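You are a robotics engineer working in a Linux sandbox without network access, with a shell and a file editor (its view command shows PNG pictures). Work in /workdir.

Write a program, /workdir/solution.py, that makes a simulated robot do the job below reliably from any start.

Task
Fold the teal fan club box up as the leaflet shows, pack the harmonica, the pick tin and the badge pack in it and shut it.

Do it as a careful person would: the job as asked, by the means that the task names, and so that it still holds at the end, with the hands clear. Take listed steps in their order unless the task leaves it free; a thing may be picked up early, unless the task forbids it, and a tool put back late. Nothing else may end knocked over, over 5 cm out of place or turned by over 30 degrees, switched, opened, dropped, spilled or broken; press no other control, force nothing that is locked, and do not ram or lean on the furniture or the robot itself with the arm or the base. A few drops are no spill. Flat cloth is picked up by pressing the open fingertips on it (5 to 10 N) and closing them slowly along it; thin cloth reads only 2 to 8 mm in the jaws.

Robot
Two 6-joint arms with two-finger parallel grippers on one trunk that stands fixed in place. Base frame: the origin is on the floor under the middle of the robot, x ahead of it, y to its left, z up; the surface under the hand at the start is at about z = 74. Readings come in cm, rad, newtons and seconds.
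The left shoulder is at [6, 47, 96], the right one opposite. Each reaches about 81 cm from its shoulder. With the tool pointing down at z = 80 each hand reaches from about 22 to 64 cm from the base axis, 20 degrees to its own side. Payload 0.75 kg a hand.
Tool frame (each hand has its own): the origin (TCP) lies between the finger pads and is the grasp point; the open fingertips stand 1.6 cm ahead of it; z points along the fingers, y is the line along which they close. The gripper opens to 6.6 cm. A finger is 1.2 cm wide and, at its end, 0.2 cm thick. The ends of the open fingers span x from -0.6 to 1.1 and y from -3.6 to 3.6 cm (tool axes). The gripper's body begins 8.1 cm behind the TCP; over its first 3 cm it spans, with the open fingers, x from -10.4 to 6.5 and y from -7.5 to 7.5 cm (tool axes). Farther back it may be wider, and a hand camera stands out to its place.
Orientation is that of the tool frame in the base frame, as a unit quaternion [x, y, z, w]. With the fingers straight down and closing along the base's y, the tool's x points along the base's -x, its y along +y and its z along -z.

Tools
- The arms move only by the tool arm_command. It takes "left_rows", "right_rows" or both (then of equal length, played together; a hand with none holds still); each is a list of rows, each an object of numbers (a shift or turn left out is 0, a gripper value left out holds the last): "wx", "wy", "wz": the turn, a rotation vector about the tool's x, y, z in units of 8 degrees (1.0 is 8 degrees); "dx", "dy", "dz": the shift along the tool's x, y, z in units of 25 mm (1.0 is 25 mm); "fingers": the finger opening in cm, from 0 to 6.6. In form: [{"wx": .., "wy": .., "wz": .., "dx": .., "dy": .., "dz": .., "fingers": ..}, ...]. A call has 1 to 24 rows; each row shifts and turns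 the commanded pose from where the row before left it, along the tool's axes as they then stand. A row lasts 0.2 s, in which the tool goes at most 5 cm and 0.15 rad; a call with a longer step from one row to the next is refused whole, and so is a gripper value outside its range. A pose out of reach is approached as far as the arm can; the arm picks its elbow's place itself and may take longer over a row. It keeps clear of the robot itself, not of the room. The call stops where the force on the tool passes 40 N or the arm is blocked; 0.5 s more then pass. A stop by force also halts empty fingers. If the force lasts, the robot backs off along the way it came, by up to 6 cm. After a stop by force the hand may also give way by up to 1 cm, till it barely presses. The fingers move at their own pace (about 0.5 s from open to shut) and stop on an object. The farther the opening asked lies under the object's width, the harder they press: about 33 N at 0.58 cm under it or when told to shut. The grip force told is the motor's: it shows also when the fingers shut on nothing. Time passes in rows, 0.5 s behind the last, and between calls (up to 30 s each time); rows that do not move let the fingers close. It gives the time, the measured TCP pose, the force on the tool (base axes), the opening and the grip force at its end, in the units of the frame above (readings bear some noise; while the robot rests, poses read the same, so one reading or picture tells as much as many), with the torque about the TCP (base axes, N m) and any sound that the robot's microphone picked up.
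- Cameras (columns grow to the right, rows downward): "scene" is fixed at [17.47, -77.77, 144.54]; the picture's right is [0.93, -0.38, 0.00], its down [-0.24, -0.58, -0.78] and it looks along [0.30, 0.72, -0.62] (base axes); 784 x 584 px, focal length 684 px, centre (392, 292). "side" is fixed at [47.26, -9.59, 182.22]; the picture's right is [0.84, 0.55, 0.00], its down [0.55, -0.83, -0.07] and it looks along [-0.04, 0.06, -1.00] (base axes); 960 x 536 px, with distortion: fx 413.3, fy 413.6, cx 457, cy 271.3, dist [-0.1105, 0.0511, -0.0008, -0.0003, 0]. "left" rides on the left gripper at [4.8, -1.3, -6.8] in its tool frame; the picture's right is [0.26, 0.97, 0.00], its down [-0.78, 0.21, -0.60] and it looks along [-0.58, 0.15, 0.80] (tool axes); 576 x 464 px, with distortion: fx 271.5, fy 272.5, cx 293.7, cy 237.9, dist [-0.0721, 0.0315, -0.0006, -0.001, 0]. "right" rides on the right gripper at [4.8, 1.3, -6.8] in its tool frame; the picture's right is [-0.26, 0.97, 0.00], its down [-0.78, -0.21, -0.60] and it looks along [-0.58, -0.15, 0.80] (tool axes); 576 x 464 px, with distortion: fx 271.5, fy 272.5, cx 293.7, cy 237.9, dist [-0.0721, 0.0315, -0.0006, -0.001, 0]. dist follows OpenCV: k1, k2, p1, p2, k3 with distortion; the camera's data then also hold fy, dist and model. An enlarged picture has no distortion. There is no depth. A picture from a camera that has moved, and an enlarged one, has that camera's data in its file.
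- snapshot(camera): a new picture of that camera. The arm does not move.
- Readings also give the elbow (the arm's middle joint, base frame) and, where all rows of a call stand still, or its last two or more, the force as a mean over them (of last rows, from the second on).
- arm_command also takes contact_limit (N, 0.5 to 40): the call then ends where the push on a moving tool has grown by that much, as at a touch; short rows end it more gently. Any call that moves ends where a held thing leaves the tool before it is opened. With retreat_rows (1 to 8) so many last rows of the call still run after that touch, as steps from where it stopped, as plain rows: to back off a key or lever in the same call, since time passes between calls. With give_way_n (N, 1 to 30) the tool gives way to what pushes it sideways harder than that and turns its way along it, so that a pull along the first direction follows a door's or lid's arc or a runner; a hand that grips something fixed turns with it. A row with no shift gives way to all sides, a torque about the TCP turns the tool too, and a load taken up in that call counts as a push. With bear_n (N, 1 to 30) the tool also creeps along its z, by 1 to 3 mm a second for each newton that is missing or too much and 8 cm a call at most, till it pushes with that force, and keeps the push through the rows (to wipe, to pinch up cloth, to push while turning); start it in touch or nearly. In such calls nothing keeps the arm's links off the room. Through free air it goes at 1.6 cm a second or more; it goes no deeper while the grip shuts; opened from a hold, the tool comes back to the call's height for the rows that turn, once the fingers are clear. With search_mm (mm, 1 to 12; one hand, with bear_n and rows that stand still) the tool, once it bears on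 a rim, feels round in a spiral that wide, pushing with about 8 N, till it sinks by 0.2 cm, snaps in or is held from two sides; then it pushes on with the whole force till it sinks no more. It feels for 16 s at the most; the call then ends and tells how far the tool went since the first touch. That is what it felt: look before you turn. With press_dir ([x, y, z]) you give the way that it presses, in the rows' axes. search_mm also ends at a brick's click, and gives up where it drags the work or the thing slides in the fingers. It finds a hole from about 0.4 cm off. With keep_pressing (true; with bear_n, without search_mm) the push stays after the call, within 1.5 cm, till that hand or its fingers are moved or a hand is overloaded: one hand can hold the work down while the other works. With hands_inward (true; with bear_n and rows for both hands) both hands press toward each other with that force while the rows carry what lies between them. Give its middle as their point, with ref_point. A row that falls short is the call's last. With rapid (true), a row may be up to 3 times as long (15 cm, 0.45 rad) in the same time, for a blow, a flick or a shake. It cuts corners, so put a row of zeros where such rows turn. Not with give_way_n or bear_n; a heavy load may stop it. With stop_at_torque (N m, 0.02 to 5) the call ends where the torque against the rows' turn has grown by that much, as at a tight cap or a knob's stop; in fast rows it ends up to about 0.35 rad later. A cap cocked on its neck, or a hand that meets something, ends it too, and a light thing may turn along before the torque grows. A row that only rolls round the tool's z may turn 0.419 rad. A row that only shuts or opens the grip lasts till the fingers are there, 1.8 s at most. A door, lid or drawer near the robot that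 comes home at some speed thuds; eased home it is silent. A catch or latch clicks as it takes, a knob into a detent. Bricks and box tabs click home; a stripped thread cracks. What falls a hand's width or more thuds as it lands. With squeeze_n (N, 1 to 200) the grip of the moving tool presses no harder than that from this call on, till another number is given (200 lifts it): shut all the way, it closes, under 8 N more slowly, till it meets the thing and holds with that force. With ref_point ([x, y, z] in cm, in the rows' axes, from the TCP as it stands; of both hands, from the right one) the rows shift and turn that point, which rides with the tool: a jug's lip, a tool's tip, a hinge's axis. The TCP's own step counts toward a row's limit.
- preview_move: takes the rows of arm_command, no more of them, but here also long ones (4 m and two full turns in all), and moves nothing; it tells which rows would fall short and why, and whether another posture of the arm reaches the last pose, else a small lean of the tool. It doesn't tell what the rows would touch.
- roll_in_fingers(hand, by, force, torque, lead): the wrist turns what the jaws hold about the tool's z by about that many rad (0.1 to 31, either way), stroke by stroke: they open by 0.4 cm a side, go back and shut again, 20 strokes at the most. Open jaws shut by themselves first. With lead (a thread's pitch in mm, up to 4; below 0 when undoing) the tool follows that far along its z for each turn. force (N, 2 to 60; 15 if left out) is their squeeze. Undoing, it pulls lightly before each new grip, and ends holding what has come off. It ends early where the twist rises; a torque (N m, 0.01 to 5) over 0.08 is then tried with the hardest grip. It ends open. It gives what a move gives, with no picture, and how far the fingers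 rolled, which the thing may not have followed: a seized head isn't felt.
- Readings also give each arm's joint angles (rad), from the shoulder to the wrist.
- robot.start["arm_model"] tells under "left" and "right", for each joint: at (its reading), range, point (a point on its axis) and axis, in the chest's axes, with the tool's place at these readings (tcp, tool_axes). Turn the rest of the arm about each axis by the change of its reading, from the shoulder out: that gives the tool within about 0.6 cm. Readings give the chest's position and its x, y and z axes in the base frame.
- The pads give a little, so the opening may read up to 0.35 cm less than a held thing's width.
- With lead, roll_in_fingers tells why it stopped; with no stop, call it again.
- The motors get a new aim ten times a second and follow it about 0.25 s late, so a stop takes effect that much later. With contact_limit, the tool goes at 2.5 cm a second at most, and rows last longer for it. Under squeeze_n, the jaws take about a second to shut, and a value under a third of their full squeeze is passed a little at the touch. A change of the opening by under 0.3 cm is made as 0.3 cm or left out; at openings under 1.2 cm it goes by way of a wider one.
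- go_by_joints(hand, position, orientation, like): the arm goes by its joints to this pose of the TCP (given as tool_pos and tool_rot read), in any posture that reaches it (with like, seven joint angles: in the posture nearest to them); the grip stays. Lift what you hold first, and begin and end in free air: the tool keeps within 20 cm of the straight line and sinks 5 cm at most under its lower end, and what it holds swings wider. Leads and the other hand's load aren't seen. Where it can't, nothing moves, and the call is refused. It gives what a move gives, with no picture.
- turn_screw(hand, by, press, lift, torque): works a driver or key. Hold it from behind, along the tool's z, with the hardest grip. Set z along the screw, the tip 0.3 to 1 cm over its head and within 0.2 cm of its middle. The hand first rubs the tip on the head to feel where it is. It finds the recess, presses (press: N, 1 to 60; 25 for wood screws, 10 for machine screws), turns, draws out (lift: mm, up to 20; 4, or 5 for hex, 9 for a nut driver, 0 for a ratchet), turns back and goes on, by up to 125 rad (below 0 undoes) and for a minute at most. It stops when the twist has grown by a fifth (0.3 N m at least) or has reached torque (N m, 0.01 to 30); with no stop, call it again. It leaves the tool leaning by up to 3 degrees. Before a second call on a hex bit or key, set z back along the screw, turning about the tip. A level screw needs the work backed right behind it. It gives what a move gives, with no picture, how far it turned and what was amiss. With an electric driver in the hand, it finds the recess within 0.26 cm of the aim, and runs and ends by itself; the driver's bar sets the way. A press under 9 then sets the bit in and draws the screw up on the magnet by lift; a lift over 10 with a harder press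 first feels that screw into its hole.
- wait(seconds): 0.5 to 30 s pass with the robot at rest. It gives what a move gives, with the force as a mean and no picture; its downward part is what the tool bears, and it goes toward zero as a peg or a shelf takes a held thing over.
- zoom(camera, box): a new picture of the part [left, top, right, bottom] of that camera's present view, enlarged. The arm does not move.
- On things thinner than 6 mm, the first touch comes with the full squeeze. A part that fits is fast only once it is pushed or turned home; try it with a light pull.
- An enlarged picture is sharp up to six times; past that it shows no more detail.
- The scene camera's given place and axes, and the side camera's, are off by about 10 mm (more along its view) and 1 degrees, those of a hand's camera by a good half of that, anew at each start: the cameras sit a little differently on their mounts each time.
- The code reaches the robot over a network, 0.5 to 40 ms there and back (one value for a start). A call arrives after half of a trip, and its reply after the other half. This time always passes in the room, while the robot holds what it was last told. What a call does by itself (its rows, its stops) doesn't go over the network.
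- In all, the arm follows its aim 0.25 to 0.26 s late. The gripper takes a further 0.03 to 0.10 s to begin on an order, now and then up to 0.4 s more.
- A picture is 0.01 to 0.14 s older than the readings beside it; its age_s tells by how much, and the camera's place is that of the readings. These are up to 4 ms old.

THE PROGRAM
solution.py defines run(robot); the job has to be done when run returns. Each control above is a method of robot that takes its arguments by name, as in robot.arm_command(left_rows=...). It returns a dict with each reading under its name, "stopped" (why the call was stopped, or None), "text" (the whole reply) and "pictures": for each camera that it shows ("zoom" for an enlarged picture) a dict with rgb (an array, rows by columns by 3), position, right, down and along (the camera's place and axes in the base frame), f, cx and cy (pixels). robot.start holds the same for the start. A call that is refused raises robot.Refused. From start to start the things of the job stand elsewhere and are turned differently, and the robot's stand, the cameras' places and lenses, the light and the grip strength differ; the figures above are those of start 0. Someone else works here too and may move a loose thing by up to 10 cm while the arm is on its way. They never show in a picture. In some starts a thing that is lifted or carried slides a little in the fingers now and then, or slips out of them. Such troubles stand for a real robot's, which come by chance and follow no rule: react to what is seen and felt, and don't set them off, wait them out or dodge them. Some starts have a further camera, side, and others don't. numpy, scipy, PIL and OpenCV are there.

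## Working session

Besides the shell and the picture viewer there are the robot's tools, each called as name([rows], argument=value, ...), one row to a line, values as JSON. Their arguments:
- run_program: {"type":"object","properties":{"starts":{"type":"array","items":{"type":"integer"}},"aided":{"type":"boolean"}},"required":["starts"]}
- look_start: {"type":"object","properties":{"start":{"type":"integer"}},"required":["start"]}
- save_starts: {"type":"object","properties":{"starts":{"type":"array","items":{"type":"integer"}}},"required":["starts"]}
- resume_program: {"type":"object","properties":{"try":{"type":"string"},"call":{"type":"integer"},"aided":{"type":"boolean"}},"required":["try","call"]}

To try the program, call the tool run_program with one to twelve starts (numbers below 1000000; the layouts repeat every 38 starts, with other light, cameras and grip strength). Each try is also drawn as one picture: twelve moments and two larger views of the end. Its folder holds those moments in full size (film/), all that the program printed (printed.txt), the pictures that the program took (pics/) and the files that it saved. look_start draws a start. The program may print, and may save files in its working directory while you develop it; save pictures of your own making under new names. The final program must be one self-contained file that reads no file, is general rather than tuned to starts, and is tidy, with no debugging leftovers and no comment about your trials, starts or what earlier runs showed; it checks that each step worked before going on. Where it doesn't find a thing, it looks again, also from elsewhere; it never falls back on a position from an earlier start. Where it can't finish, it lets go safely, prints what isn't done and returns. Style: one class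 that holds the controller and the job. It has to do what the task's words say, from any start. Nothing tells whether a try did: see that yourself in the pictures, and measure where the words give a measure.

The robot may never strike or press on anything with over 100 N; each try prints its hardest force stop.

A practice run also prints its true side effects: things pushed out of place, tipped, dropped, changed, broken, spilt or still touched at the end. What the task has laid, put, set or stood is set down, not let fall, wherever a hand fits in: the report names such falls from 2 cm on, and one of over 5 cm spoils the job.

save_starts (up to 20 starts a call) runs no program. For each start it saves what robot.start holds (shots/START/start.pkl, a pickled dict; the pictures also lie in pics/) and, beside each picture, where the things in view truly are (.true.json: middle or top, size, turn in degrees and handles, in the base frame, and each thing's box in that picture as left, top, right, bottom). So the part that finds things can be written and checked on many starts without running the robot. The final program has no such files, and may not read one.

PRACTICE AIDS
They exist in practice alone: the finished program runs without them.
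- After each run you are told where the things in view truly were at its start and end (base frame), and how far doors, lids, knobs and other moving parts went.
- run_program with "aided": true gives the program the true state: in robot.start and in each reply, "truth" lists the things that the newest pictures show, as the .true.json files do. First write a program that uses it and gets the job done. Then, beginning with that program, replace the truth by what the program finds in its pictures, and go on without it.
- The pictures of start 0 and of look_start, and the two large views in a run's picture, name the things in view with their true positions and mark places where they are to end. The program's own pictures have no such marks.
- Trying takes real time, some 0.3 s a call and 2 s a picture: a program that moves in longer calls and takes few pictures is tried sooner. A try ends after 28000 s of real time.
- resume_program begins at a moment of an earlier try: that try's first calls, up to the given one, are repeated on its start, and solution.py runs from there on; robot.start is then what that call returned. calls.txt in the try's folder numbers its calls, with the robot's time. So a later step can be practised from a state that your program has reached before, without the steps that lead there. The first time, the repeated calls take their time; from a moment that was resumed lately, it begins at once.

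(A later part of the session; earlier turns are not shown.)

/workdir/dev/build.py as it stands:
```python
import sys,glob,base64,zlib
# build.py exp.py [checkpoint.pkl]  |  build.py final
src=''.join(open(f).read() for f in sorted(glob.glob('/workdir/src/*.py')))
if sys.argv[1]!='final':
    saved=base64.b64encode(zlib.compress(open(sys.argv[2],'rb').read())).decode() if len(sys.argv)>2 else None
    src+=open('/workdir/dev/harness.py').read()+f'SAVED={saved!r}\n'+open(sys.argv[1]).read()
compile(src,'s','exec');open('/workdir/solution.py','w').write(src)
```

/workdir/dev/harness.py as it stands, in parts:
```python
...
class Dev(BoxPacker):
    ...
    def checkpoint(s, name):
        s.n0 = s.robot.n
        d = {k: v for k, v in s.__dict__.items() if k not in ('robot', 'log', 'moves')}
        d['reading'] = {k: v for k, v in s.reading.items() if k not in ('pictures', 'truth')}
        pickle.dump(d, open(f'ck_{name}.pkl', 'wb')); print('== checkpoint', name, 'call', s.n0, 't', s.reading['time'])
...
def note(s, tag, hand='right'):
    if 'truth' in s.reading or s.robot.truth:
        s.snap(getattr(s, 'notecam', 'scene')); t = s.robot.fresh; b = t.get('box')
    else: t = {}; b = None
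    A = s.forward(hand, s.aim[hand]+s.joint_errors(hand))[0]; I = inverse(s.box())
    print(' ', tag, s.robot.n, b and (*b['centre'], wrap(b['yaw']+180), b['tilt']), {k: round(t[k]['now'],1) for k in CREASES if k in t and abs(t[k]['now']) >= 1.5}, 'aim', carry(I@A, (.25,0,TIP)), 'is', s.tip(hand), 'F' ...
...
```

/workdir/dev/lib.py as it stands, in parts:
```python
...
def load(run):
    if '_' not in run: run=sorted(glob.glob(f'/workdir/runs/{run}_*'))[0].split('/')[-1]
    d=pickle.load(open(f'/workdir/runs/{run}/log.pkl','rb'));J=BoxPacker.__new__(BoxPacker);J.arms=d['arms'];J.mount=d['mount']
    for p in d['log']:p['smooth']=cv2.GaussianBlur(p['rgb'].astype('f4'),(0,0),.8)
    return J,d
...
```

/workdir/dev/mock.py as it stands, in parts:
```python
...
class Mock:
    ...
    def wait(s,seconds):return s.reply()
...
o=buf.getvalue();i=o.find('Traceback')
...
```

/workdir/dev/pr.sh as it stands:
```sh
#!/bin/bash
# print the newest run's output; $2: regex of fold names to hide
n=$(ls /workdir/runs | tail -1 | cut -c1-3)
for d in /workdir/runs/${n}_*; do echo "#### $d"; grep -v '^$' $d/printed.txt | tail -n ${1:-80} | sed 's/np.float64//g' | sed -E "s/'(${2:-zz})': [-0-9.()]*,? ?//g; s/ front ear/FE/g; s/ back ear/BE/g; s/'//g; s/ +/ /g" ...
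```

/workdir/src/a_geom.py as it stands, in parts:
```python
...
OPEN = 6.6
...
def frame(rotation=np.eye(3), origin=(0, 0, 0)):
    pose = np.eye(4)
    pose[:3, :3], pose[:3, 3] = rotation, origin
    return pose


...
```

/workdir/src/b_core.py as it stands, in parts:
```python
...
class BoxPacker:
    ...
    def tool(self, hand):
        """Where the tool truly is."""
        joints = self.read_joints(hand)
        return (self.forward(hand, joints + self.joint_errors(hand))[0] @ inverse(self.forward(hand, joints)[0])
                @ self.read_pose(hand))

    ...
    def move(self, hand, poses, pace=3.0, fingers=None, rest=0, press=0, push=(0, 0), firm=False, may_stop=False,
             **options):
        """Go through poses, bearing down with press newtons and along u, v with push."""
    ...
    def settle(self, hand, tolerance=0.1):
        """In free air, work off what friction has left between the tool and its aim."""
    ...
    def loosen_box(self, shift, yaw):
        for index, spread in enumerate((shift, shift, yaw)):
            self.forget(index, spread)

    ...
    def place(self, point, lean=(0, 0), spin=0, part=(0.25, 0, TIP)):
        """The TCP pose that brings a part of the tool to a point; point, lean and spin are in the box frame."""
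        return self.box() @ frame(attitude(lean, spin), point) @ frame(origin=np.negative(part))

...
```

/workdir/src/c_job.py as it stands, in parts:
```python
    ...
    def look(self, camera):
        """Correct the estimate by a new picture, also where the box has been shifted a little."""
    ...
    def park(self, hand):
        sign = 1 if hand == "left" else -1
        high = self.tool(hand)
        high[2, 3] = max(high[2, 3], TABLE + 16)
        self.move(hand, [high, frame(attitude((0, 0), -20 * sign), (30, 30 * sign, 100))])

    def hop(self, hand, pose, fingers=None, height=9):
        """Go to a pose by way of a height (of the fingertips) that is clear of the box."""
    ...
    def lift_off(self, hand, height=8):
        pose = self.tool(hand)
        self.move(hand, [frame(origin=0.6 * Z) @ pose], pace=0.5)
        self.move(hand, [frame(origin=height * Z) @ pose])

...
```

View /workdir/runs/059_start2/film.png

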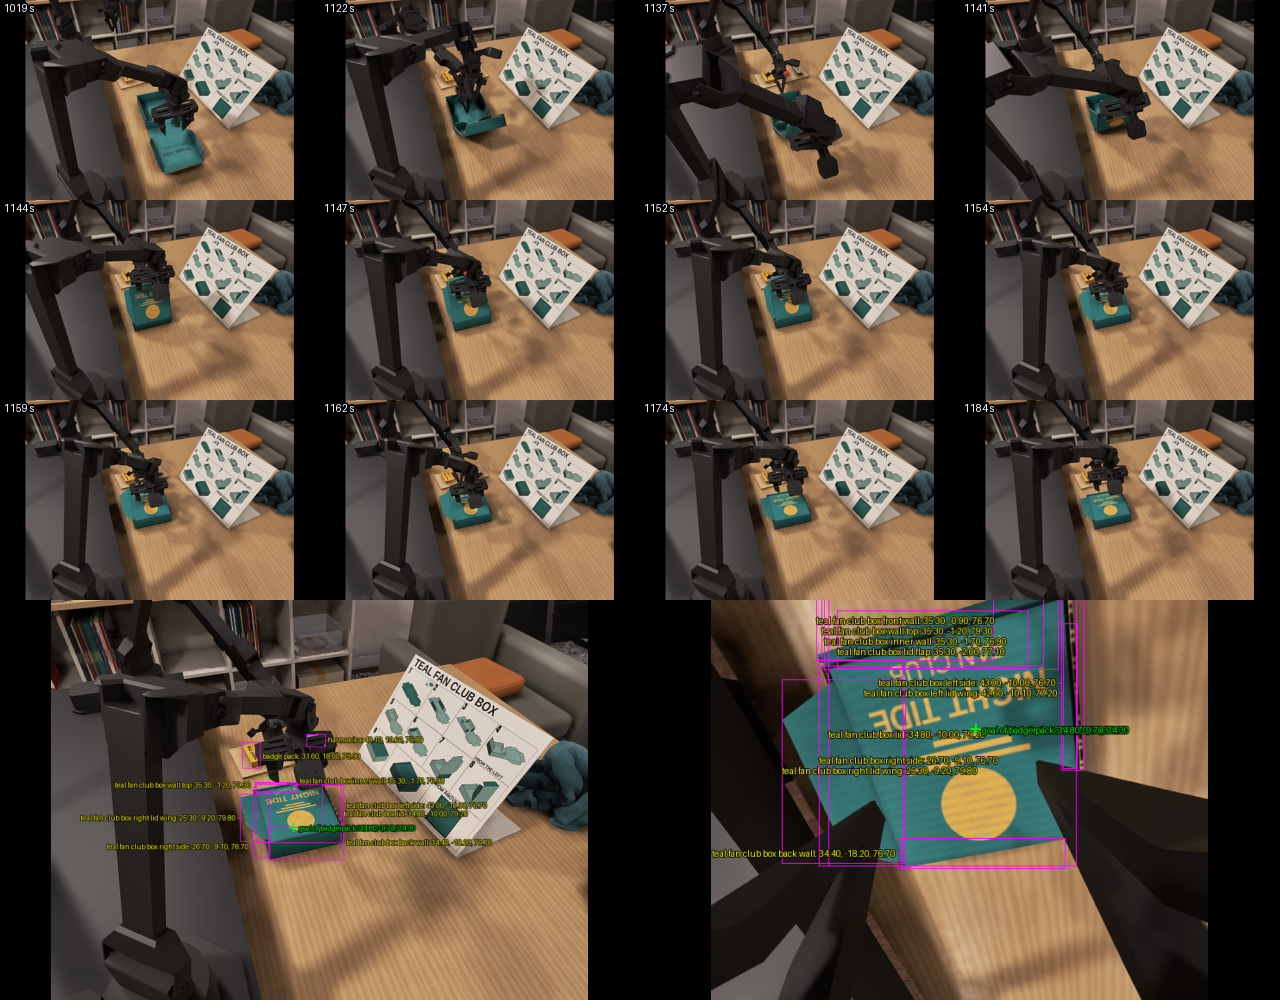

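```bash
cd /workdir; cat > dev/e23.py <<'E'
def experiment(j):
    def at(w,v=8.5):
        return j.place((5.8, v, w), (-28, 30), -90)
    j.move("right", [at(7)], 1.5, rest=1)
    j.move("right", [at(6.3)], 1.5, rest=1)
    j.settle("right")
    for press in (6, 14, 22):
        j.move("right", [at(5.0)], 0.5, rest=2, press=press, push=(0,-3), may_stop=True)
        j.note(f"press {press}")
    j.robot.wait(seconds=8);j.note('held')
    j.move("right", [at(7), j.place((6, 0, 8), (-28, 30), -90)], 1.5)
    j.note("off")
    j.park('right')
    j.move('left',[j.tool('left')@frame(origin=-8*Z)],1.5)
    j.park('left')
    j.loosen_box(.5,1)
    def at(w):
        return j.place((0, 8.15, w), (0, 12), -90)
    j.hop('right',at(10),OPEN);j.look('right')
    j.move("right", [at(6.3)], 1.5,0, rest=2)
    j.settle("right")
    for press in (6, 14, 22):
        j.move("right", [at(5.0)], 0.5, rest=2, press=press, may_stop=True)
        j.note(f"press {press}")
    j.robot.wait(seconds=8);j.note('held')
    j.lift_off('right');j.note('off')
    j.robot.wait(seconds=30);j.note('later')
    j.checkpoint('home')
E
python3 dev/build.py dev/e23.py runs/055_start2/ck_pressed.pkl;  python3 dev/mock.py 2 | cut -c1-150 | tail -29
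python3 - <<'E'
import json,glob,pickle,numpy as np
for n in range(20):
    t=json.load(open(glob.glob(f'/workdir/shots/{n}/pics/*scene.true.json')[0]))['things'];d=pickle.load(open(f'/workdir/shots/{n}/start.pkl','rb'))
    b=[o for o in t if o['name']=='teal fan club box'][0];bd=[o for o in t if o['name']=='picking board']
    print(n,b['centre'],(b['yaw']+360)%360-180,b.get('size'),bd and (bd[0]['centre'],bd[0]['yaw']),np.round(d['chest position'],1),np.round(d['arm_model']['right']['point'][1],1),'side' in d['pictures'])
E
```

```text
== checkpoint home call 529 t 32.6
ok 529 33
0 [45.3, -9.6, 74.2] 12.0 [16.3, 17.3, 0.3] ([41.3, 22.7, 74.4], -66.0) [-0. -0. 96.] [  6. -47.   0.] True
1 [48.3, -11.3, 74.1] 2.0 [16.3, 17.3, 0.3] ([44.5, 25.0, 74.4], -152.0) [-0. -0. 96.] [  6. -47.   0.] True
2 [39.8, -9.8, 74.1] -6.0 [16.3, 17.3, 0.3] ([39.6, 18.7, 74.4], 95.0) [-0. -0. 96.] [  6. -47.   0.] True
3 [46.5, -24.8, 74.1] 24.0 [16.3, 17.3, 0.3] ([47.8, 12.0, 74.4], -75.0) [-0.  0. 96.] [  6. -47.   0.] True
4 [49.1, -17.7, 74.1] 2.0 [16.3, 17.3, 0.3] ([50.3, 22.1, 74.4], -41.0) [ 0. -0. 96.] [  6. -47.   0.] True
5 [33.6, -16.9, 74.1] -19.0 [16.3, 17.3, 0.3] ([39.6, 19.5, 74.4], 132.0) [ 0. -0. 96.] [  6. -47.   0.] True
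6 [43.2, -16.3, 74.2] -27.0 [16.3, 17.3, 0.3] [] [ 0. -0. 96.] [  6. -47.   0.] True
7 [42.6, -13.0, 74.2] -46.0 [16.3, 17.3, 0.3] [] [ 0.  0. 96.] [  6. -47.   0.] True
8 [39.6, -1.5, 74.1] 32.0 [16.3, 17.3, 0.3] [] [ 0. -0. 96.] [  6. -47.   0.] True
9 [41.8, -7.4, 74.2] -1.0 [16.3, 17.3, 0.3] [] [-0. -0. 96.] [  6. -47.   0.] True
10 [44.3, -13.4, 74.1] -28.0 [16.3, 17.3, 0.3] ([52.0, 26.3, 74.4], -174.0) [-0.  0. 96.] [  6. -47.   0.] True
11 [32.3, -11.8, 74.2] 28.0 [16.3, 17.3, 0.3] ([41.5, 21.4, 74.4], 72.0) [-0. -0. 96.] [  6. -47.   0.] True
12 [48.5, -21.3, 74.2] -22.0 [16.3, 17.3, 0.3] [] [ 0. -0. 96.] [  6. -47.   0.] True
13 [39.1, -14.5, 74.1] -25.0 [16.3, 17.3, 0.3] ([45.2, 23.2, 74.4], -110.0) [ 0.  0. 96.] [  6. -47.   0.] True
14 [44.7, -20.3, 74.1] -12.0 [16.3, 17.3, 0.3] ([40.0, 16.1, 74.4], -56.0) [ 0.  0. 96.] [  6. -47.   0.] True
15 [44.1, -10.5, 74.1] -31.0 [16.3, 17.3, 0.3] [] [-0. -0. 96.] [  6. -47.   0.] True
16 [41.9, -24.0, 74.1] -19.0 [16.3, 17.3, 0.3] ([39.5, 15.4, 74.4], 171.0) [ 0.  0. 96.] [  6. -47.   0.] True
17 [42.7, -3.0, 74.1] -16.0 [16.3, 17.3, 0.3] ([38.3, 35.3, 74.4], -119.0) [ 0. -0. 96.] [  6. -47.   0.] True
18 [35.0, -10.2, 74.1] 2.0 [16.3, 17.3, 0.3] ([41.5, 30.5, 74.4], 146.0) [ 0. -0. 96.] [  6. -47.   0.] True
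19 [45.5, -11.3, 74.1] -18.0 [16.3, 17.3, 0.3] ([43.5, 29.2, 74.4], -146.0) [ 0.  0. 96.] [  6. -47.   0.] True
```

resume_program(try="055_start2", call=505, aided=true)

```text
start 2: the program ran to its end; ended at 781 s after 37 calls; force stops 0; side effects: none; picture: runs/060_start2/film.png
truly, at the start (base frame, cm): teal fan club box middle [39.8, -9.8, 74.1], turned 174.0 degrees; harmonica middle [49.1, 19.6, 75.8], turned 95.0 degrees; teal fan club box inside top [39.8, -9.9, 74.3], turned 174.0 degrees; pick tin middle [41.1, 18.8, 75.8], turned 95.0 degrees; badge pack middle [31.6, 18.0, 75.9], turned 95.0 degrees; teal fan club box right side middle [29.2, -8.7, 74.1], turned to -0.0 degrees (shut 90.0, open 0.0); teal fan club box right front ear middle [30.3, 2.5, 74.1], turned to -0.0 degrees (shut 90.0, open 0.0); teal fan club box right back ear middle [28.1, -19.8, 74.1], turned to 0.0 degrees (shut 90.0, open 0.0); picking board middle [39.6, 18.7, 74.4], turned 95.0 degrees; teal fan club box front wall middle [40.9, 1.3, 74.1], turned to -0.0 degrees (shut 90.0, open 0.0); teal fan club box back wall middle [38.7, -20.9, 74.1], turned to -0.0 degrees (shut 90.0, open 0.0); teal fan club box wall top middle [41.2, 4.2, 74.1], turned to -0.0 degrees (shut 90.0, open 0.0); teal fan club box inner wall middle [41.5, 7.0, 74.1], turned to 0.0 degrees (shut 90.0, open 0.0); teal fan club box left side middle [50.4, -10.8, 74.1], turned to -0.0 degrees (shut 90.0, open 0.0); teal fan club box right lid wing middle [28.0, -30.9, 74.1], turned to 0.0 degrees (shut 90.0, open 0.0); teal fan club box left front ear middle [51.5, 0.4, 74.1], turned to -0.0 degrees (shut 90.0, open 0.0)
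truly, at the end (base frame, cm): teal fan club box middle [34.4, -8.8, 74.2], turned -178.0 degrees; harmonica middle [49.1, 19.6, 75.8], turned 95.0 degrees; teal fan club box inside top [34.4, -9.0, 74.3], turned -178.0 degrees; pick tin middle [41.1, 18.8, 75.8], turned 95.0 degrees; badge pack middle [31.6, 18.0, 75.9], turned 95.0 degrees; teal fan club box wall top middle [34.1, -0.5, 79.1], turned to 92.8 degrees (shut 90.0, open 0.0); teal fan club box front wall middle [34.1, -0.2, 76.7], turned to 89.4 degrees (shut 90.0, open 0.0); teal fan club box inner wall middle [34.1, -0.9, 76.7], turned to 86.4 degrees (shut 90.0, open 0.0); teal fan club box right front ear middle [28.8, -0.7, 76.7], turned to 89.6 degrees (shut 90.0, open 0.0); teal fan club box right side middle [26.2, -9.1, 76.7], turned to 89.7 degrees (shut 90.0, open 0.0); teal fan club box left side middle [42.5, -8.6, 76.7], turned to 89.7 degrees (shut 90.0, open 0.0); teal fan club box right back ear middle [29.2, -17.9, 76.7], turned to 78.6 degrees (shut 90.0, open 0.0); teal fan club box left back ear middle [40.1, -17.5, 76.7], turned to 79.3 degrees (shut 90.0, open 0.0); teal fan club box back wall middle [34.7, -20.0, 74.2], turned to -0.1 degrees (shut 90.0, open 0.0); picking board middle [39.6, 18.7, 74.4], turned 95.0 degrees; teal fan club box lid middle [35.1, -30.7, 74.1], turned to 0.1 degrees (shut 90.0, open 0.0)
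truly, parts that move: teal fan club box right side turns from 90 (shut) to 0 (open) degrees: -0 at the start, -0 to 89.7 on the way, 89.7 at the end; teal fan club box right front ear turns from 90 (shut) to 0 (open) degrees: -0 at the start, -0 to 89.6 on the way, 89.6 at the end; teal fan club box right back ear turns from 90 (shut) to 0 (open) degrees: 0 at the start, 0 to 78.6 on the way, 78.6 at the end; teal fan club box front wall turns from 90 (shut) to 0 (open) degrees: -0 at the start, -0 to 89.5 on the way, 89.4 at the end; teal fan club box back wall turns from 90 (shut) to 0 (open) degrees: -0 at the start, -1.7 to -0 on the way, -0.1 at the end; teal fan club box wall top turns from 90 (shut) to 0 (open) degrees: -0 at the start, -0 to 94 on the way, 92.8 at the end; teal fan club box inner wall turns from 90 (shut) to 0 (open) degrees: 0 at the start, 0 to 99.2 on the way, 86.4 at the end; teal fan club box left side turns from 90 (shut) to 0 (open) degrees: -0 at the start, -0 to 89.7 on the way, 89.7 at the end
```

```bash
cd /workdir; dev/pr.sh 90 'near back ear|far back ear'
```

```text
#### /workdir/runs/060_start2
 press 6 511 (34.3, -9.2, 74.2, 2.0, 0) {front: 89.5, top: 79.8, inner: 99.2, near: 88.8, nearFE: 89.6, far: 88.8, } aim [5.8 8.5 5. ] is [6.64 7.17 4.42] F [-4. -3. 6.] w 0.0 0.0
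 press 14 513 (34.3, -9.2, 74.2, 2.0, 0) {front: 89.5, top: 79.8, inner: 99.2, near: 88.8, nearFE: 89.6, far: 88.8, } aim [5.8 8.5 5. ] is [6.72 7.16 4.38] F [-6. -5. 18.] w 0.0 0.1
 press 22 515 (34.3, -9.2, 74.2, 2.0, 0) {front: 89.5, top: 79.8, inner: 99.2, near: 88.8, nearFE: 89.6, far: 88.8, } aim [5.8 8.5 5. ] is [6.72 7.15 4.37] F [-2. -4. 24.] w 0.0 0.0
 held 517 (34.3, -9.2, 74.2, 2.0, 0) {front: 89.5, top: 79.8, inner: 99.2, near: 88.8, nearFE: 89.6, far: 88.7, } aim [5.8 8.5 5. ] is [6.72 7.15 4.37] F [-2. -4. 24.] w 0.0 0.0
 off 519 (34.3, -9.0, 74.2, 2.0, 0) {front: 89.5, top: 79.8, inner: 99.2, near: 88.8, nearFE: 89.6, far: 88.7, } aim [ 6. -0. 8.] is [ 5.95 -0.1 8.08] F [ 9. 4. -3.] w 0.0 0.0
 press 6 531 (34.3, -9.0, 74.7, 2.0, 4) {front: 89.5, top: 79.9, inner: 99.1, back: -1.7, near: 88.8, nearFE: 89.6, far: 88.7, farFE: 89.6, } aim [-0. 8.15 5. ] is [-0.19 8.34 5.31] F [-0. -2. 14.] w 0.07 0.0
 press 14 533 (34.3, -8.9, 74.9, 2.0, 5) {front: 89.5, top: 80.1, inner: 99.0, back: -1.7, near: 88.7, nearFE: 89.6, far: 88.7, farFE: 89.6, } aim [-0. 8.15 5. ] is [-0.16 8.47 5.32] F [ 2. 3. 24.] w 0.07 0.0
 press 22 535 (34.4, -8.9, 74.7, 2.0, 4) {front: 89.5, top: 83.4, inner: 95.8, back: -1.7, near: 88.8, nearFE: 89.6, far: 88.8, farFE: 89.6, } aim [-0. 8.15 5. ] is [-0.15 8.39 5.25] F [ 2. -0. 28.] w 0.07 0.0
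 held 537 (34.4, -8.8, 74.3, 2.0, 1) {front: 89.5, top: 94.0, inner: 86.5, near: 89.6, nearFE: 89.6, far: 89.6, farFE: 89.6, } aim [-0. 8.15 5. ] is [-0.15 8.39 5.25] F [ 2. -0. 28.] w 0.07 0.0
 off 540 (34.4, -8.8, 74.2, 2.0, 0) {front: 89.4, top: 92.8, inner: 86.4, near: 89.7, nearFE: 89.6, far: 89.7, farFE: 89.6, } aim [-0.15 8.39 13.25] is [-0.4 8.51 13.31] F [-0. 1. -3.] w 0.07 0.1
 later 542 (34.4, -8.8, 74.2, 2.0, 0) {front: 89.4, top: 92.8, inner: 86.4, near: 89.7, nearFE: 89.6, far: 89.7, farFE: 89.6, } aim [-0.15 8.39 13.25] is [-0.4 8.51 13.31] F [-0. 1. -3.] w 0.07 0.1
== checkpoint home call 542 t 750.3
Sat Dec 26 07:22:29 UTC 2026
```

```bash
cd /workdir; ls; ls dev src; wc -l src/*.py; cat src/a_geom.py
```

```text
dev
pics
runs
shots
solution.py
src
src_v1
start0
dev:
base0.py
build.py
cal.py
cal1.py
cal2.py
cal3.py
clear.py
e1.py
e10.py
e11.py
e12.py
e13.py
e14.py
e15.py
e16.py
e17.py
e18.py
e19.py
e2.py
e20.py
e21.py
e22.py
e23.py
e3.py
e4.py
e5.py
e6.py
e7.py
e8.py
e9.py
fing.py
harness.py
kp.py
layouts.py
leads.py
lib.py
mock.py
mont.py
moves.py
pr.sh
qual.py
replay.py
retrack.py
show.py
t_find.py
vis.py

src:
a_geom.py
b_core.py
c_job.py
  335 src/a_geom.py
  441 src/b_core.py
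  490 src/c_job.py
 1266 total
"""Fold the teal mailer box as its leaflet shows, pack the three gifts and shut the lid.

Lengths are in cm and fold angles in degrees.  The box frame has its origin in the middle
of the floor panel: u points to the far side, v to the front wall, w up.
"""
import itertools

import cv2
import numpy as np
from scipy.ndimage import gaussian_filter1d
from scipy.spatial.transform import Rotation

TABLE = 74.0
HALF = 0.15  # half the card's thickness
HANDS = ("left", "right")
OPEN = 6.6
TIP = 1.6  # the fingertips' lead over the TCP
DOWN = np.diag([-1.0, 1.0, -1.0])
X, Y, Z = np.eye(3)
SIGN = {"far": 1, "near": -1, "front": 1, "back": -1}


class Trouble(Exception):
    """A step could not be done."""


class Hitch(Trouble):
    """Something went otherwise than planned; the step may be tried again."""


# ---------------------------------------------------------------- geometry

def unit(v):
    v = np.asarray(v, float)
    return v / np.linalg.norm(v)


def turn(vector):
    """Rotation matrix of a rotation vector in radians."""
    return cv2.Rodrigues(np.asarray(vector, float))[0]


def rot(axis, degrees):
    return turn(unit(axis) * np.radians(degrees))


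def rotvec(matrix):
    return Rotation.from_matrix(matrix).as_rotvec()


def frame(rotation=np.eye(3), origin=(0, 0, 0)):
    pose = np.eye(4)
    pose[:3, :3], pose[:3, 3] = rotation, origin
    return pose


def about(point, rotation):
    return frame(rotation, point - rotation @ point)


def inverse(pose):
    return frame(pose[:3, :3].T, -pose[:3, :3].T @ pose[:3, 3])


def carry(pose, points):
    return np.asarray(points, float) @ pose[:3, :3].T + pose[:3, 3]


def twist(six):
    return frame(turn(six[3:]), six[:3])


def polar(degrees):
    return np.array([np.cos(np.radians(degrees)), np.sin(np.radians(degrees))])


def wrap(degrees):
    return (degrees + 180) % 360 - 180


def within(polygon, points):
    a, b = polygon, np.roll(polygon, -1, 0)
    x, y = points[:, :1], points[:, 1:2]
    cut = (b[:, 0] - a[:, 0]) * (y - a[:, 1]) / (b[:, 1] - a[:, 1] + 1e-12) + a[:, 0]
    return (((a[:, 1] > y) != (b[:, 1] > y)) & (x < cut)).sum(1) % 2 == 1


def attitude(lean, spin):
    """Tool axes: fingers down, spun about the vertical, then leant so that they point along lean."""
    return turn(np.radians([lean[1], -lean[0], 0])) @ rot(Z, spin) @ DOWN


def lean_and_spin(rotation):
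    along = rotation[:, 2]
    size = np.hypot(*along[:2])
    lean = along[:2] / max(size, 1e-9) * np.degrees(np.arctan2(size, -along[2]))
    upright = turn(np.radians([-lean[1], lean[0], 0])) @ rotation
    return lean, np.degrees(np.arctan2(-upright[0, 1], upright[1, 1]))


# ---------------------------------------------------------------- the blank

def make_panels():
    """Name -> (parent, point on the crease, crease axis, anticlockwise outline when flat)."""
    def mirrored(half):
        return half + [(-u, v) for u, v in half[::-1]]

    panels = {
        "floor": (None, (0, 0), (1, 0), mirrored([(8.15, -8.66), (8.15, 8.66)])),
        "front": ("floor", (0, 8.66), (1, 0), mirrored([(8.15, 8.66), (8.15, 13.66)])),
        "top": ("front", (0, 13.66), (1, 0), mirrored([(7.82, 13.66), (7.82, 14.32)])),
        "inner": ("top", (0, 14.32), (1, 0), mirrored(
            [(7.82, 14.32), (7.57, 19.1), (6.15, 19.1), (5.95, 19.4), (2.95, 19.4), (2.75, 19.1)])),
        "back": ("floor", (0, -8.66), (-1, 0), mirrored([(8.15, -13.66), (8.15, -8.66)])),
        "lid": ("back", (0, -13.66), (-1, 0), mirrored([(7.82, -29.8), (7.82, -13.66)])),
        "flap": ("lid", (0, -29.8), (-1, 0), mirrored([(6.05, -33.95), (7.2, -29.8)])),
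    }
    for name, sign in (("near", -1), ("far", 1)):
        parts = {
            "": ("floor", (8.15, 0), (0, -sign), [(8.15, -8.33), (13.15, -8.33), (13.15, 8.33), (8.15, 8.33)]),
            " front ear": (name, (0, 8.33), (1, 0),
                           [(8.45, 8.33), (12.98, 8.33), (12.98, 12.15), (12.0, 14.26), (8.45, 14.26)]),
            " back ear": (name, (0, -8.33), (-1, 0),
                          [(8.45, -14.14), (11.98, -14.14), (12.98, -12.1), (12.98, -8.33), (8.45, -8.33)]),
            " wing": ("lid", (7.82, 0), (0, -sign), [(7.82, -29.1), (11.87, -27.6), (11.87, -18.8), (10.92, -16.95),
                                                     (9.83, -15.47), (8.85, -14.68), (7.82, -14.27)]),
        }
        for part, (parent, (u, v), axis, outline) in parts.items():
            panels[name + part] = (parent, (sign * u, v), axis, [(sign * a, b) for a, b in outline][::sign])
    return {name: (parent, np.array([*point, 0.0]), np.array([*axis, 0.0]), np.array(outline, float))
            for name, (parent, point, axis, outline) in panels.items()}


PANELS = make_panels()
NAMES = list(PANELS)
CREASES = NAMES[1:]
SEARCHED_WITH = {"front": "inner", "back": "lid"}
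SLOTS = [np.array([(u + a * 1.8, 8.0 + b * 0.21) for a, b in ((-1, -1), (-1, 1), (1, 1), (1, -1))])
         for u in (-4.45, 4.45)]


def carried_by(crease, panel):
    return panel is not None and (panel == crease or carried_by(crease, PANELS[panel][0]))


CARRIES = np.array([[carried_by(crease, panel) for panel in NAMES] for crease in CREASES])


def springback(angle):
    """The angle at which a crease comes to rest after being bent that far."""
    return max(0, 0.6 * (angle - 15))


def panel_frames(box, angles):
    frames = {"floor": box}
    for name, angle in zip(CREASES, angles):
        parent, point, axis, _ = PANELS[name]
        frames[name] = frames[parent] @ about(point, rot(axis, angle))
    return np.array([frames[name] for name in NAMES])


def make_edges(step=0.5):
    """Points along all cut edges: panel number, place on the flat blank, direction."""
    outlines = [(k, PANELS[name][3]) for k, name in enumerate(NAMES)] + [(0, slot) for slot in SLOTS]
    panel, place, way = [], [], []
    for k, outline in outlines:
        for a, b in zip(outline, np.roll(outline, -1, 0)):
            count = int(np.linalg.norm(b - a) / step)
            for share in (np.arange(count) + 0.5) / max(count, 1):
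                point, along = a + share * (b - a), unit(b - a)
                beyond = (point + 0.05 * np.array([along[1], -along[0]]))[None]
                crease = any(within(other, beyond)[0] for _, other in outlines[:len(NAMES)])
                in_slot = any(within(slot, beyond)[0] for slot in SLOTS)
                panel.append((k, crease and not in_slot))
                place.append([*point, 0])
                way.append([*along, 0])
    return np.array(panel)[:, 0], np.array(panel)[:, 1] == 1, np.array(place), np.array(way)


EDGE_PANEL, EDGE_IS_CREASE, EDGE_PLACE, EDGE_WAY = make_edges()


def first_hit(frames, eye, rays):
    """How far along each ray the first panel lies, and its number (-1 for none)."""
    depth, which = np.full(len(rays), np.inf), np.full(len(rays), -1)
    for k, pose in enumerate(frames):
        start, way = carry(inverse(pose), eye), rays @ pose[:3, :3]
        for face in (-HALF, HALF):
            reach = (face - start[2]) / np.where(abs(way[:, 2]) < 1e-9, 1e-9, way[:, 2])
            spot = (start + reach[:, None] * way)[:, :2]
            hit = (reach > 0) & (reach < depth) & within(PANELS[NAMES[k]][3], spot)
            if k == 0:
                hit &= ~within(SLOTS[0], spot) & ~within(SLOTS[1], spot)
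            depth[hit], which[hit] = reach[hit], k
    return depth, which


# ---------------------------------------------------------------- pictures

def read_picture(data):
    axes = np.column_stack([data["right"], data["down"], data["along"]])
    return {"rgb": data["rgb"],
            "smooth": cv2.GaussianBlur(data["rgb"].astype("f4"), (0, 0), 0.8),
            "pose": frame(Rotation.from_matrix(axes).as_matrix(), data["position"]),
            "lens": np.array([[data["f"], 0, data["cx"] - 0.5], [0, data.get("fy", data["f"]), data["cy"] - 0.5],
                              [0, 0, 1.0]]),
            "dist": np.array(data.get("dist", np.zeros(5)), float)}


def project(picture, pose, points):
    """Pixels of base-frame points for a camera at pose; far outside the picture for points behind it."""
    local = carry(inverse(pose), points)
    depth = np.maximum(local[..., 2], 1e-3)
    x, y = np.clip(local[..., 0] / depth, -3, 3), np.clip(local[..., 1] / depth, -3, 3)
    k1, k2, p1, p2, k3 = picture["dist"]
    r = x * x + y * y
    gain = 1 + r * (k1 + r * (k2 + r * k3))
    bent = np.stack([x * gain + 2 * p1 * x * y + p2 * (r + 2 * x * x),
                     y * gain + p1 * (r + 2 * y * y) + 2 * p2 * x * y], -1)
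    return np.where(local[..., 2:] > 1, bent * np.diag(picture["lens"])[:2] + picture["lens"][:2, 2], -1e4)


def rays_of(picture, pose, pixels):
    flat = cv2.undistortPoints(np.asarray(pixels, float).reshape(-1, 1, 2), picture["lens"], picture["dist"])
    return np.column_stack([flat.reshape(-1, 2), np.ones(len(flat))]) @ pose[:3, :3].T


def in_view(picture, pixels, margin=3):
    height, width = picture["rgb"].shape[:2]
    return ((pixels > margin) & (pixels < (width - 1 - margin, height - 1 - margin))).all(-1)


def colours_at(picture, pixels):
    return cv2.remap(picture["smooth"], pixels[..., 0].astype("f4"), pixels[..., 1].astype("f4"), cv2.INTER_LINEAR)


def tealness(colours):
    return (colours[..., 1] - colours[..., 0]) / (colours[..., 1] + colours[..., 0] + 12)


def visible_edges(picture, pose, frames, wanted=True):
    """Where the camera sees a teal face end: edge number, point in its panel, pixel, outward normal."""
    own = frames[EDGE_PANEL]

    def placed(local):
        return np.einsum("nij,nj->ni", own[:, :3, :3], local) + own[:, :3, 3]

    def pixels_of(local):
        return project(picture, pose, placed(local))

    middle = pixels_of(EDGE_PLACE)
    normal = (pixels_of(EDGE_PLACE + 0.05 * EDGE_WAY) - middle)[:, ::-1] * (1, -1)
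    normal /= np.linalg.norm(normal, axis=1)[:, None] + 1e-9
    normal *= np.sign(((pixels_of(EDGE_PLACE + 0.05 * np.cross(EDGE_WAY, Z)) - middle) * normal).sum(1))[:, None]
    face = np.sign(((pose[:3, 3] - own[:, :3, 3]) * own[:, :3, 2]).sum(1))
    cut_width = 2 * ((pixels_of(EDGE_PLACE - HALF * face[:, None] * Z) - middle) * normal).sum(1)
    face = np.where(EDGE_IS_CREASE & (cut_width > 0), -face, face)
    cut_width = np.where(EDGE_IS_CREASE, 0, np.maximum(cut_width, 0))
    local = EDGE_PLACE + HALF * face[:, None] * Z
    pixels = pixels_of(local)
    index = np.flatnonzero(in_view(picture, pixels) & normal.any(1) & wanted)
    if len(index):
        beyond = pixels[index] + (cut_width[index, None] + 1) * normal[index]
        depth, behind = first_hit(frames, pose[:3, 3], rays_of(picture, pose, beyond))
        free = depth > carry(inverse(pose), placed(local)[index])[:, 2] + 0.8
        index = index[free & ((behind < 0) | (cut_width[index] > 1.5))]
    return index, local[index], pixels[index], normal[index]


def best_peak(strength, allowed, steps, reach):
    """For each row, the offset of the strongest allowed peak (nearer ones are favoured) and its height."""
    peak = (strength >= np.roll(strength, 1, 1)) & (strength > np.roll(strength, -1, 1))
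    score = np.where(peak & allowed & (abs(steps) <= reach), strength * np.exp(-0.5 * (steps / reach) ** 2), 0)
    rows, k = np.arange(len(score)), np.clip(score.argmax(1), 1, len(steps) - 2)
    a, b, c = strength[rows, k - 1], strength[rows, k], strength[rows, k + 1]
    return steps[k] + 0.25 * (a - c) / np.minimum(a - 2 * b + c, -1e-6), score.max(1)


def match_outline(picture, pixels, normals, reach):
    """Search along each normal for the end of the teal: found, offset."""
    steps = np.arange(-np.max(reach) - 6, np.max(reach) + 6.01, 0.5)
    colours = colours_at(picture, pixels[:, None] + steps[None, :, None] * normals[:, None])
    red, teal = colours[..., 0], tealness(colours)
    inside, red_inside = np.roll(teal, 4, 1), np.roll(red, 4, 1)
    tan_outside = np.max([(np.roll(teal, -k, 1) < 0.5 * inside) & (np.roll(red, -k, 1) > 1.05 * red_inside)
                          for k in (2, 4, 7)], 0)
    fall = np.gradient(gaussian_filter1d(red - colours[..., 1], 1.0, axis=1), axis=1)
    offset, score = best_peak(fall, (inside > 0.1) & tan_outside, steps, np.reshape(reach, (-1, 1)))
    return score > 1, offset


def edge_votes(picture, pixels, normals):
    """How well the picture bears out these edges."""
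    if len(pixels) == 0:
        return 0
    found = match_outline(picture, pixels, normals, 4.0)[0]
    inside = colours_at(picture, (pixels - 5 * normals)[None])[0]
    return np.where(found, 1, -0.3 * (tealness(inside) > 0.1) - (tealness(inside) < -0.06) * (inside[:, 0] > 70)).sum()


def agreement(picture, pixels, normals):
    """How many of these edge points the picture shows, and how many it belies."""
    if len(pixels) == 0:
        return 0, 0
    found = match_outline(picture, pixels, normals, 3.0)[0]
    inside, outside = (teal_evidence(colours_at(picture, (pixels + k * normals)[None])[0]) for k in (-4, 8))
    return found.sum(), (~found & ((inside < 0) | (inside + outside == 2))).sum()


MAP_ORIGIN, MAP_CELL, MAP_SHAPE = np.array([0.0, -80.0]), 0.5, (200, 280)
MAP_XY = MAP_ORIGIN + MAP_CELL * np.dstack(np.meshgrid(*map(np.arange, MAP_SHAPE), indexing="ij"))


def from_above(picture, pose, height, places=MAP_XY):
    """The picture's colours on a level grid; black where it shows nothing."""
    points = np.dstack([places, np.full(places.shape[:2], height)])
    return colours_at(picture, project(picture, pose, points))


def teal_evidence(colours):
    """1 for the card's teal, -1 for anything else that is bright, 0 for the robot and for shade."""
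    teal = tealness(colours)
    return (teal > 0.12) * 1.0 - ((teal < -0.04) & (colours[..., 0] > 60))


def silhouette_score(evidence, corners, view, yaw):
    """For each cell of a map, how well the box fits there; corners are its panels', view is the line of sight."""
    half = 90
    mask = np.zeros((2 * half + 1,) * 2, "u1")
    for panel in corners:
        turned = panel @ rot(Z, yaw).T
        cells = (turned - turned[:, 2:] * view / view[2])[:, :2] / MAP_CELL + half
        cv2.fillPoly(mask, [np.round(cells[:, ::-1]).astype("i4")], 1)
    template = 2.0 * mask - cv2.dilate(mask, np.ones((13, 13), "u1"))
    return cv2.filter2D(evidence, -1, template / mask.sum(), borderType=cv2.BORDER_CONSTANT)
```

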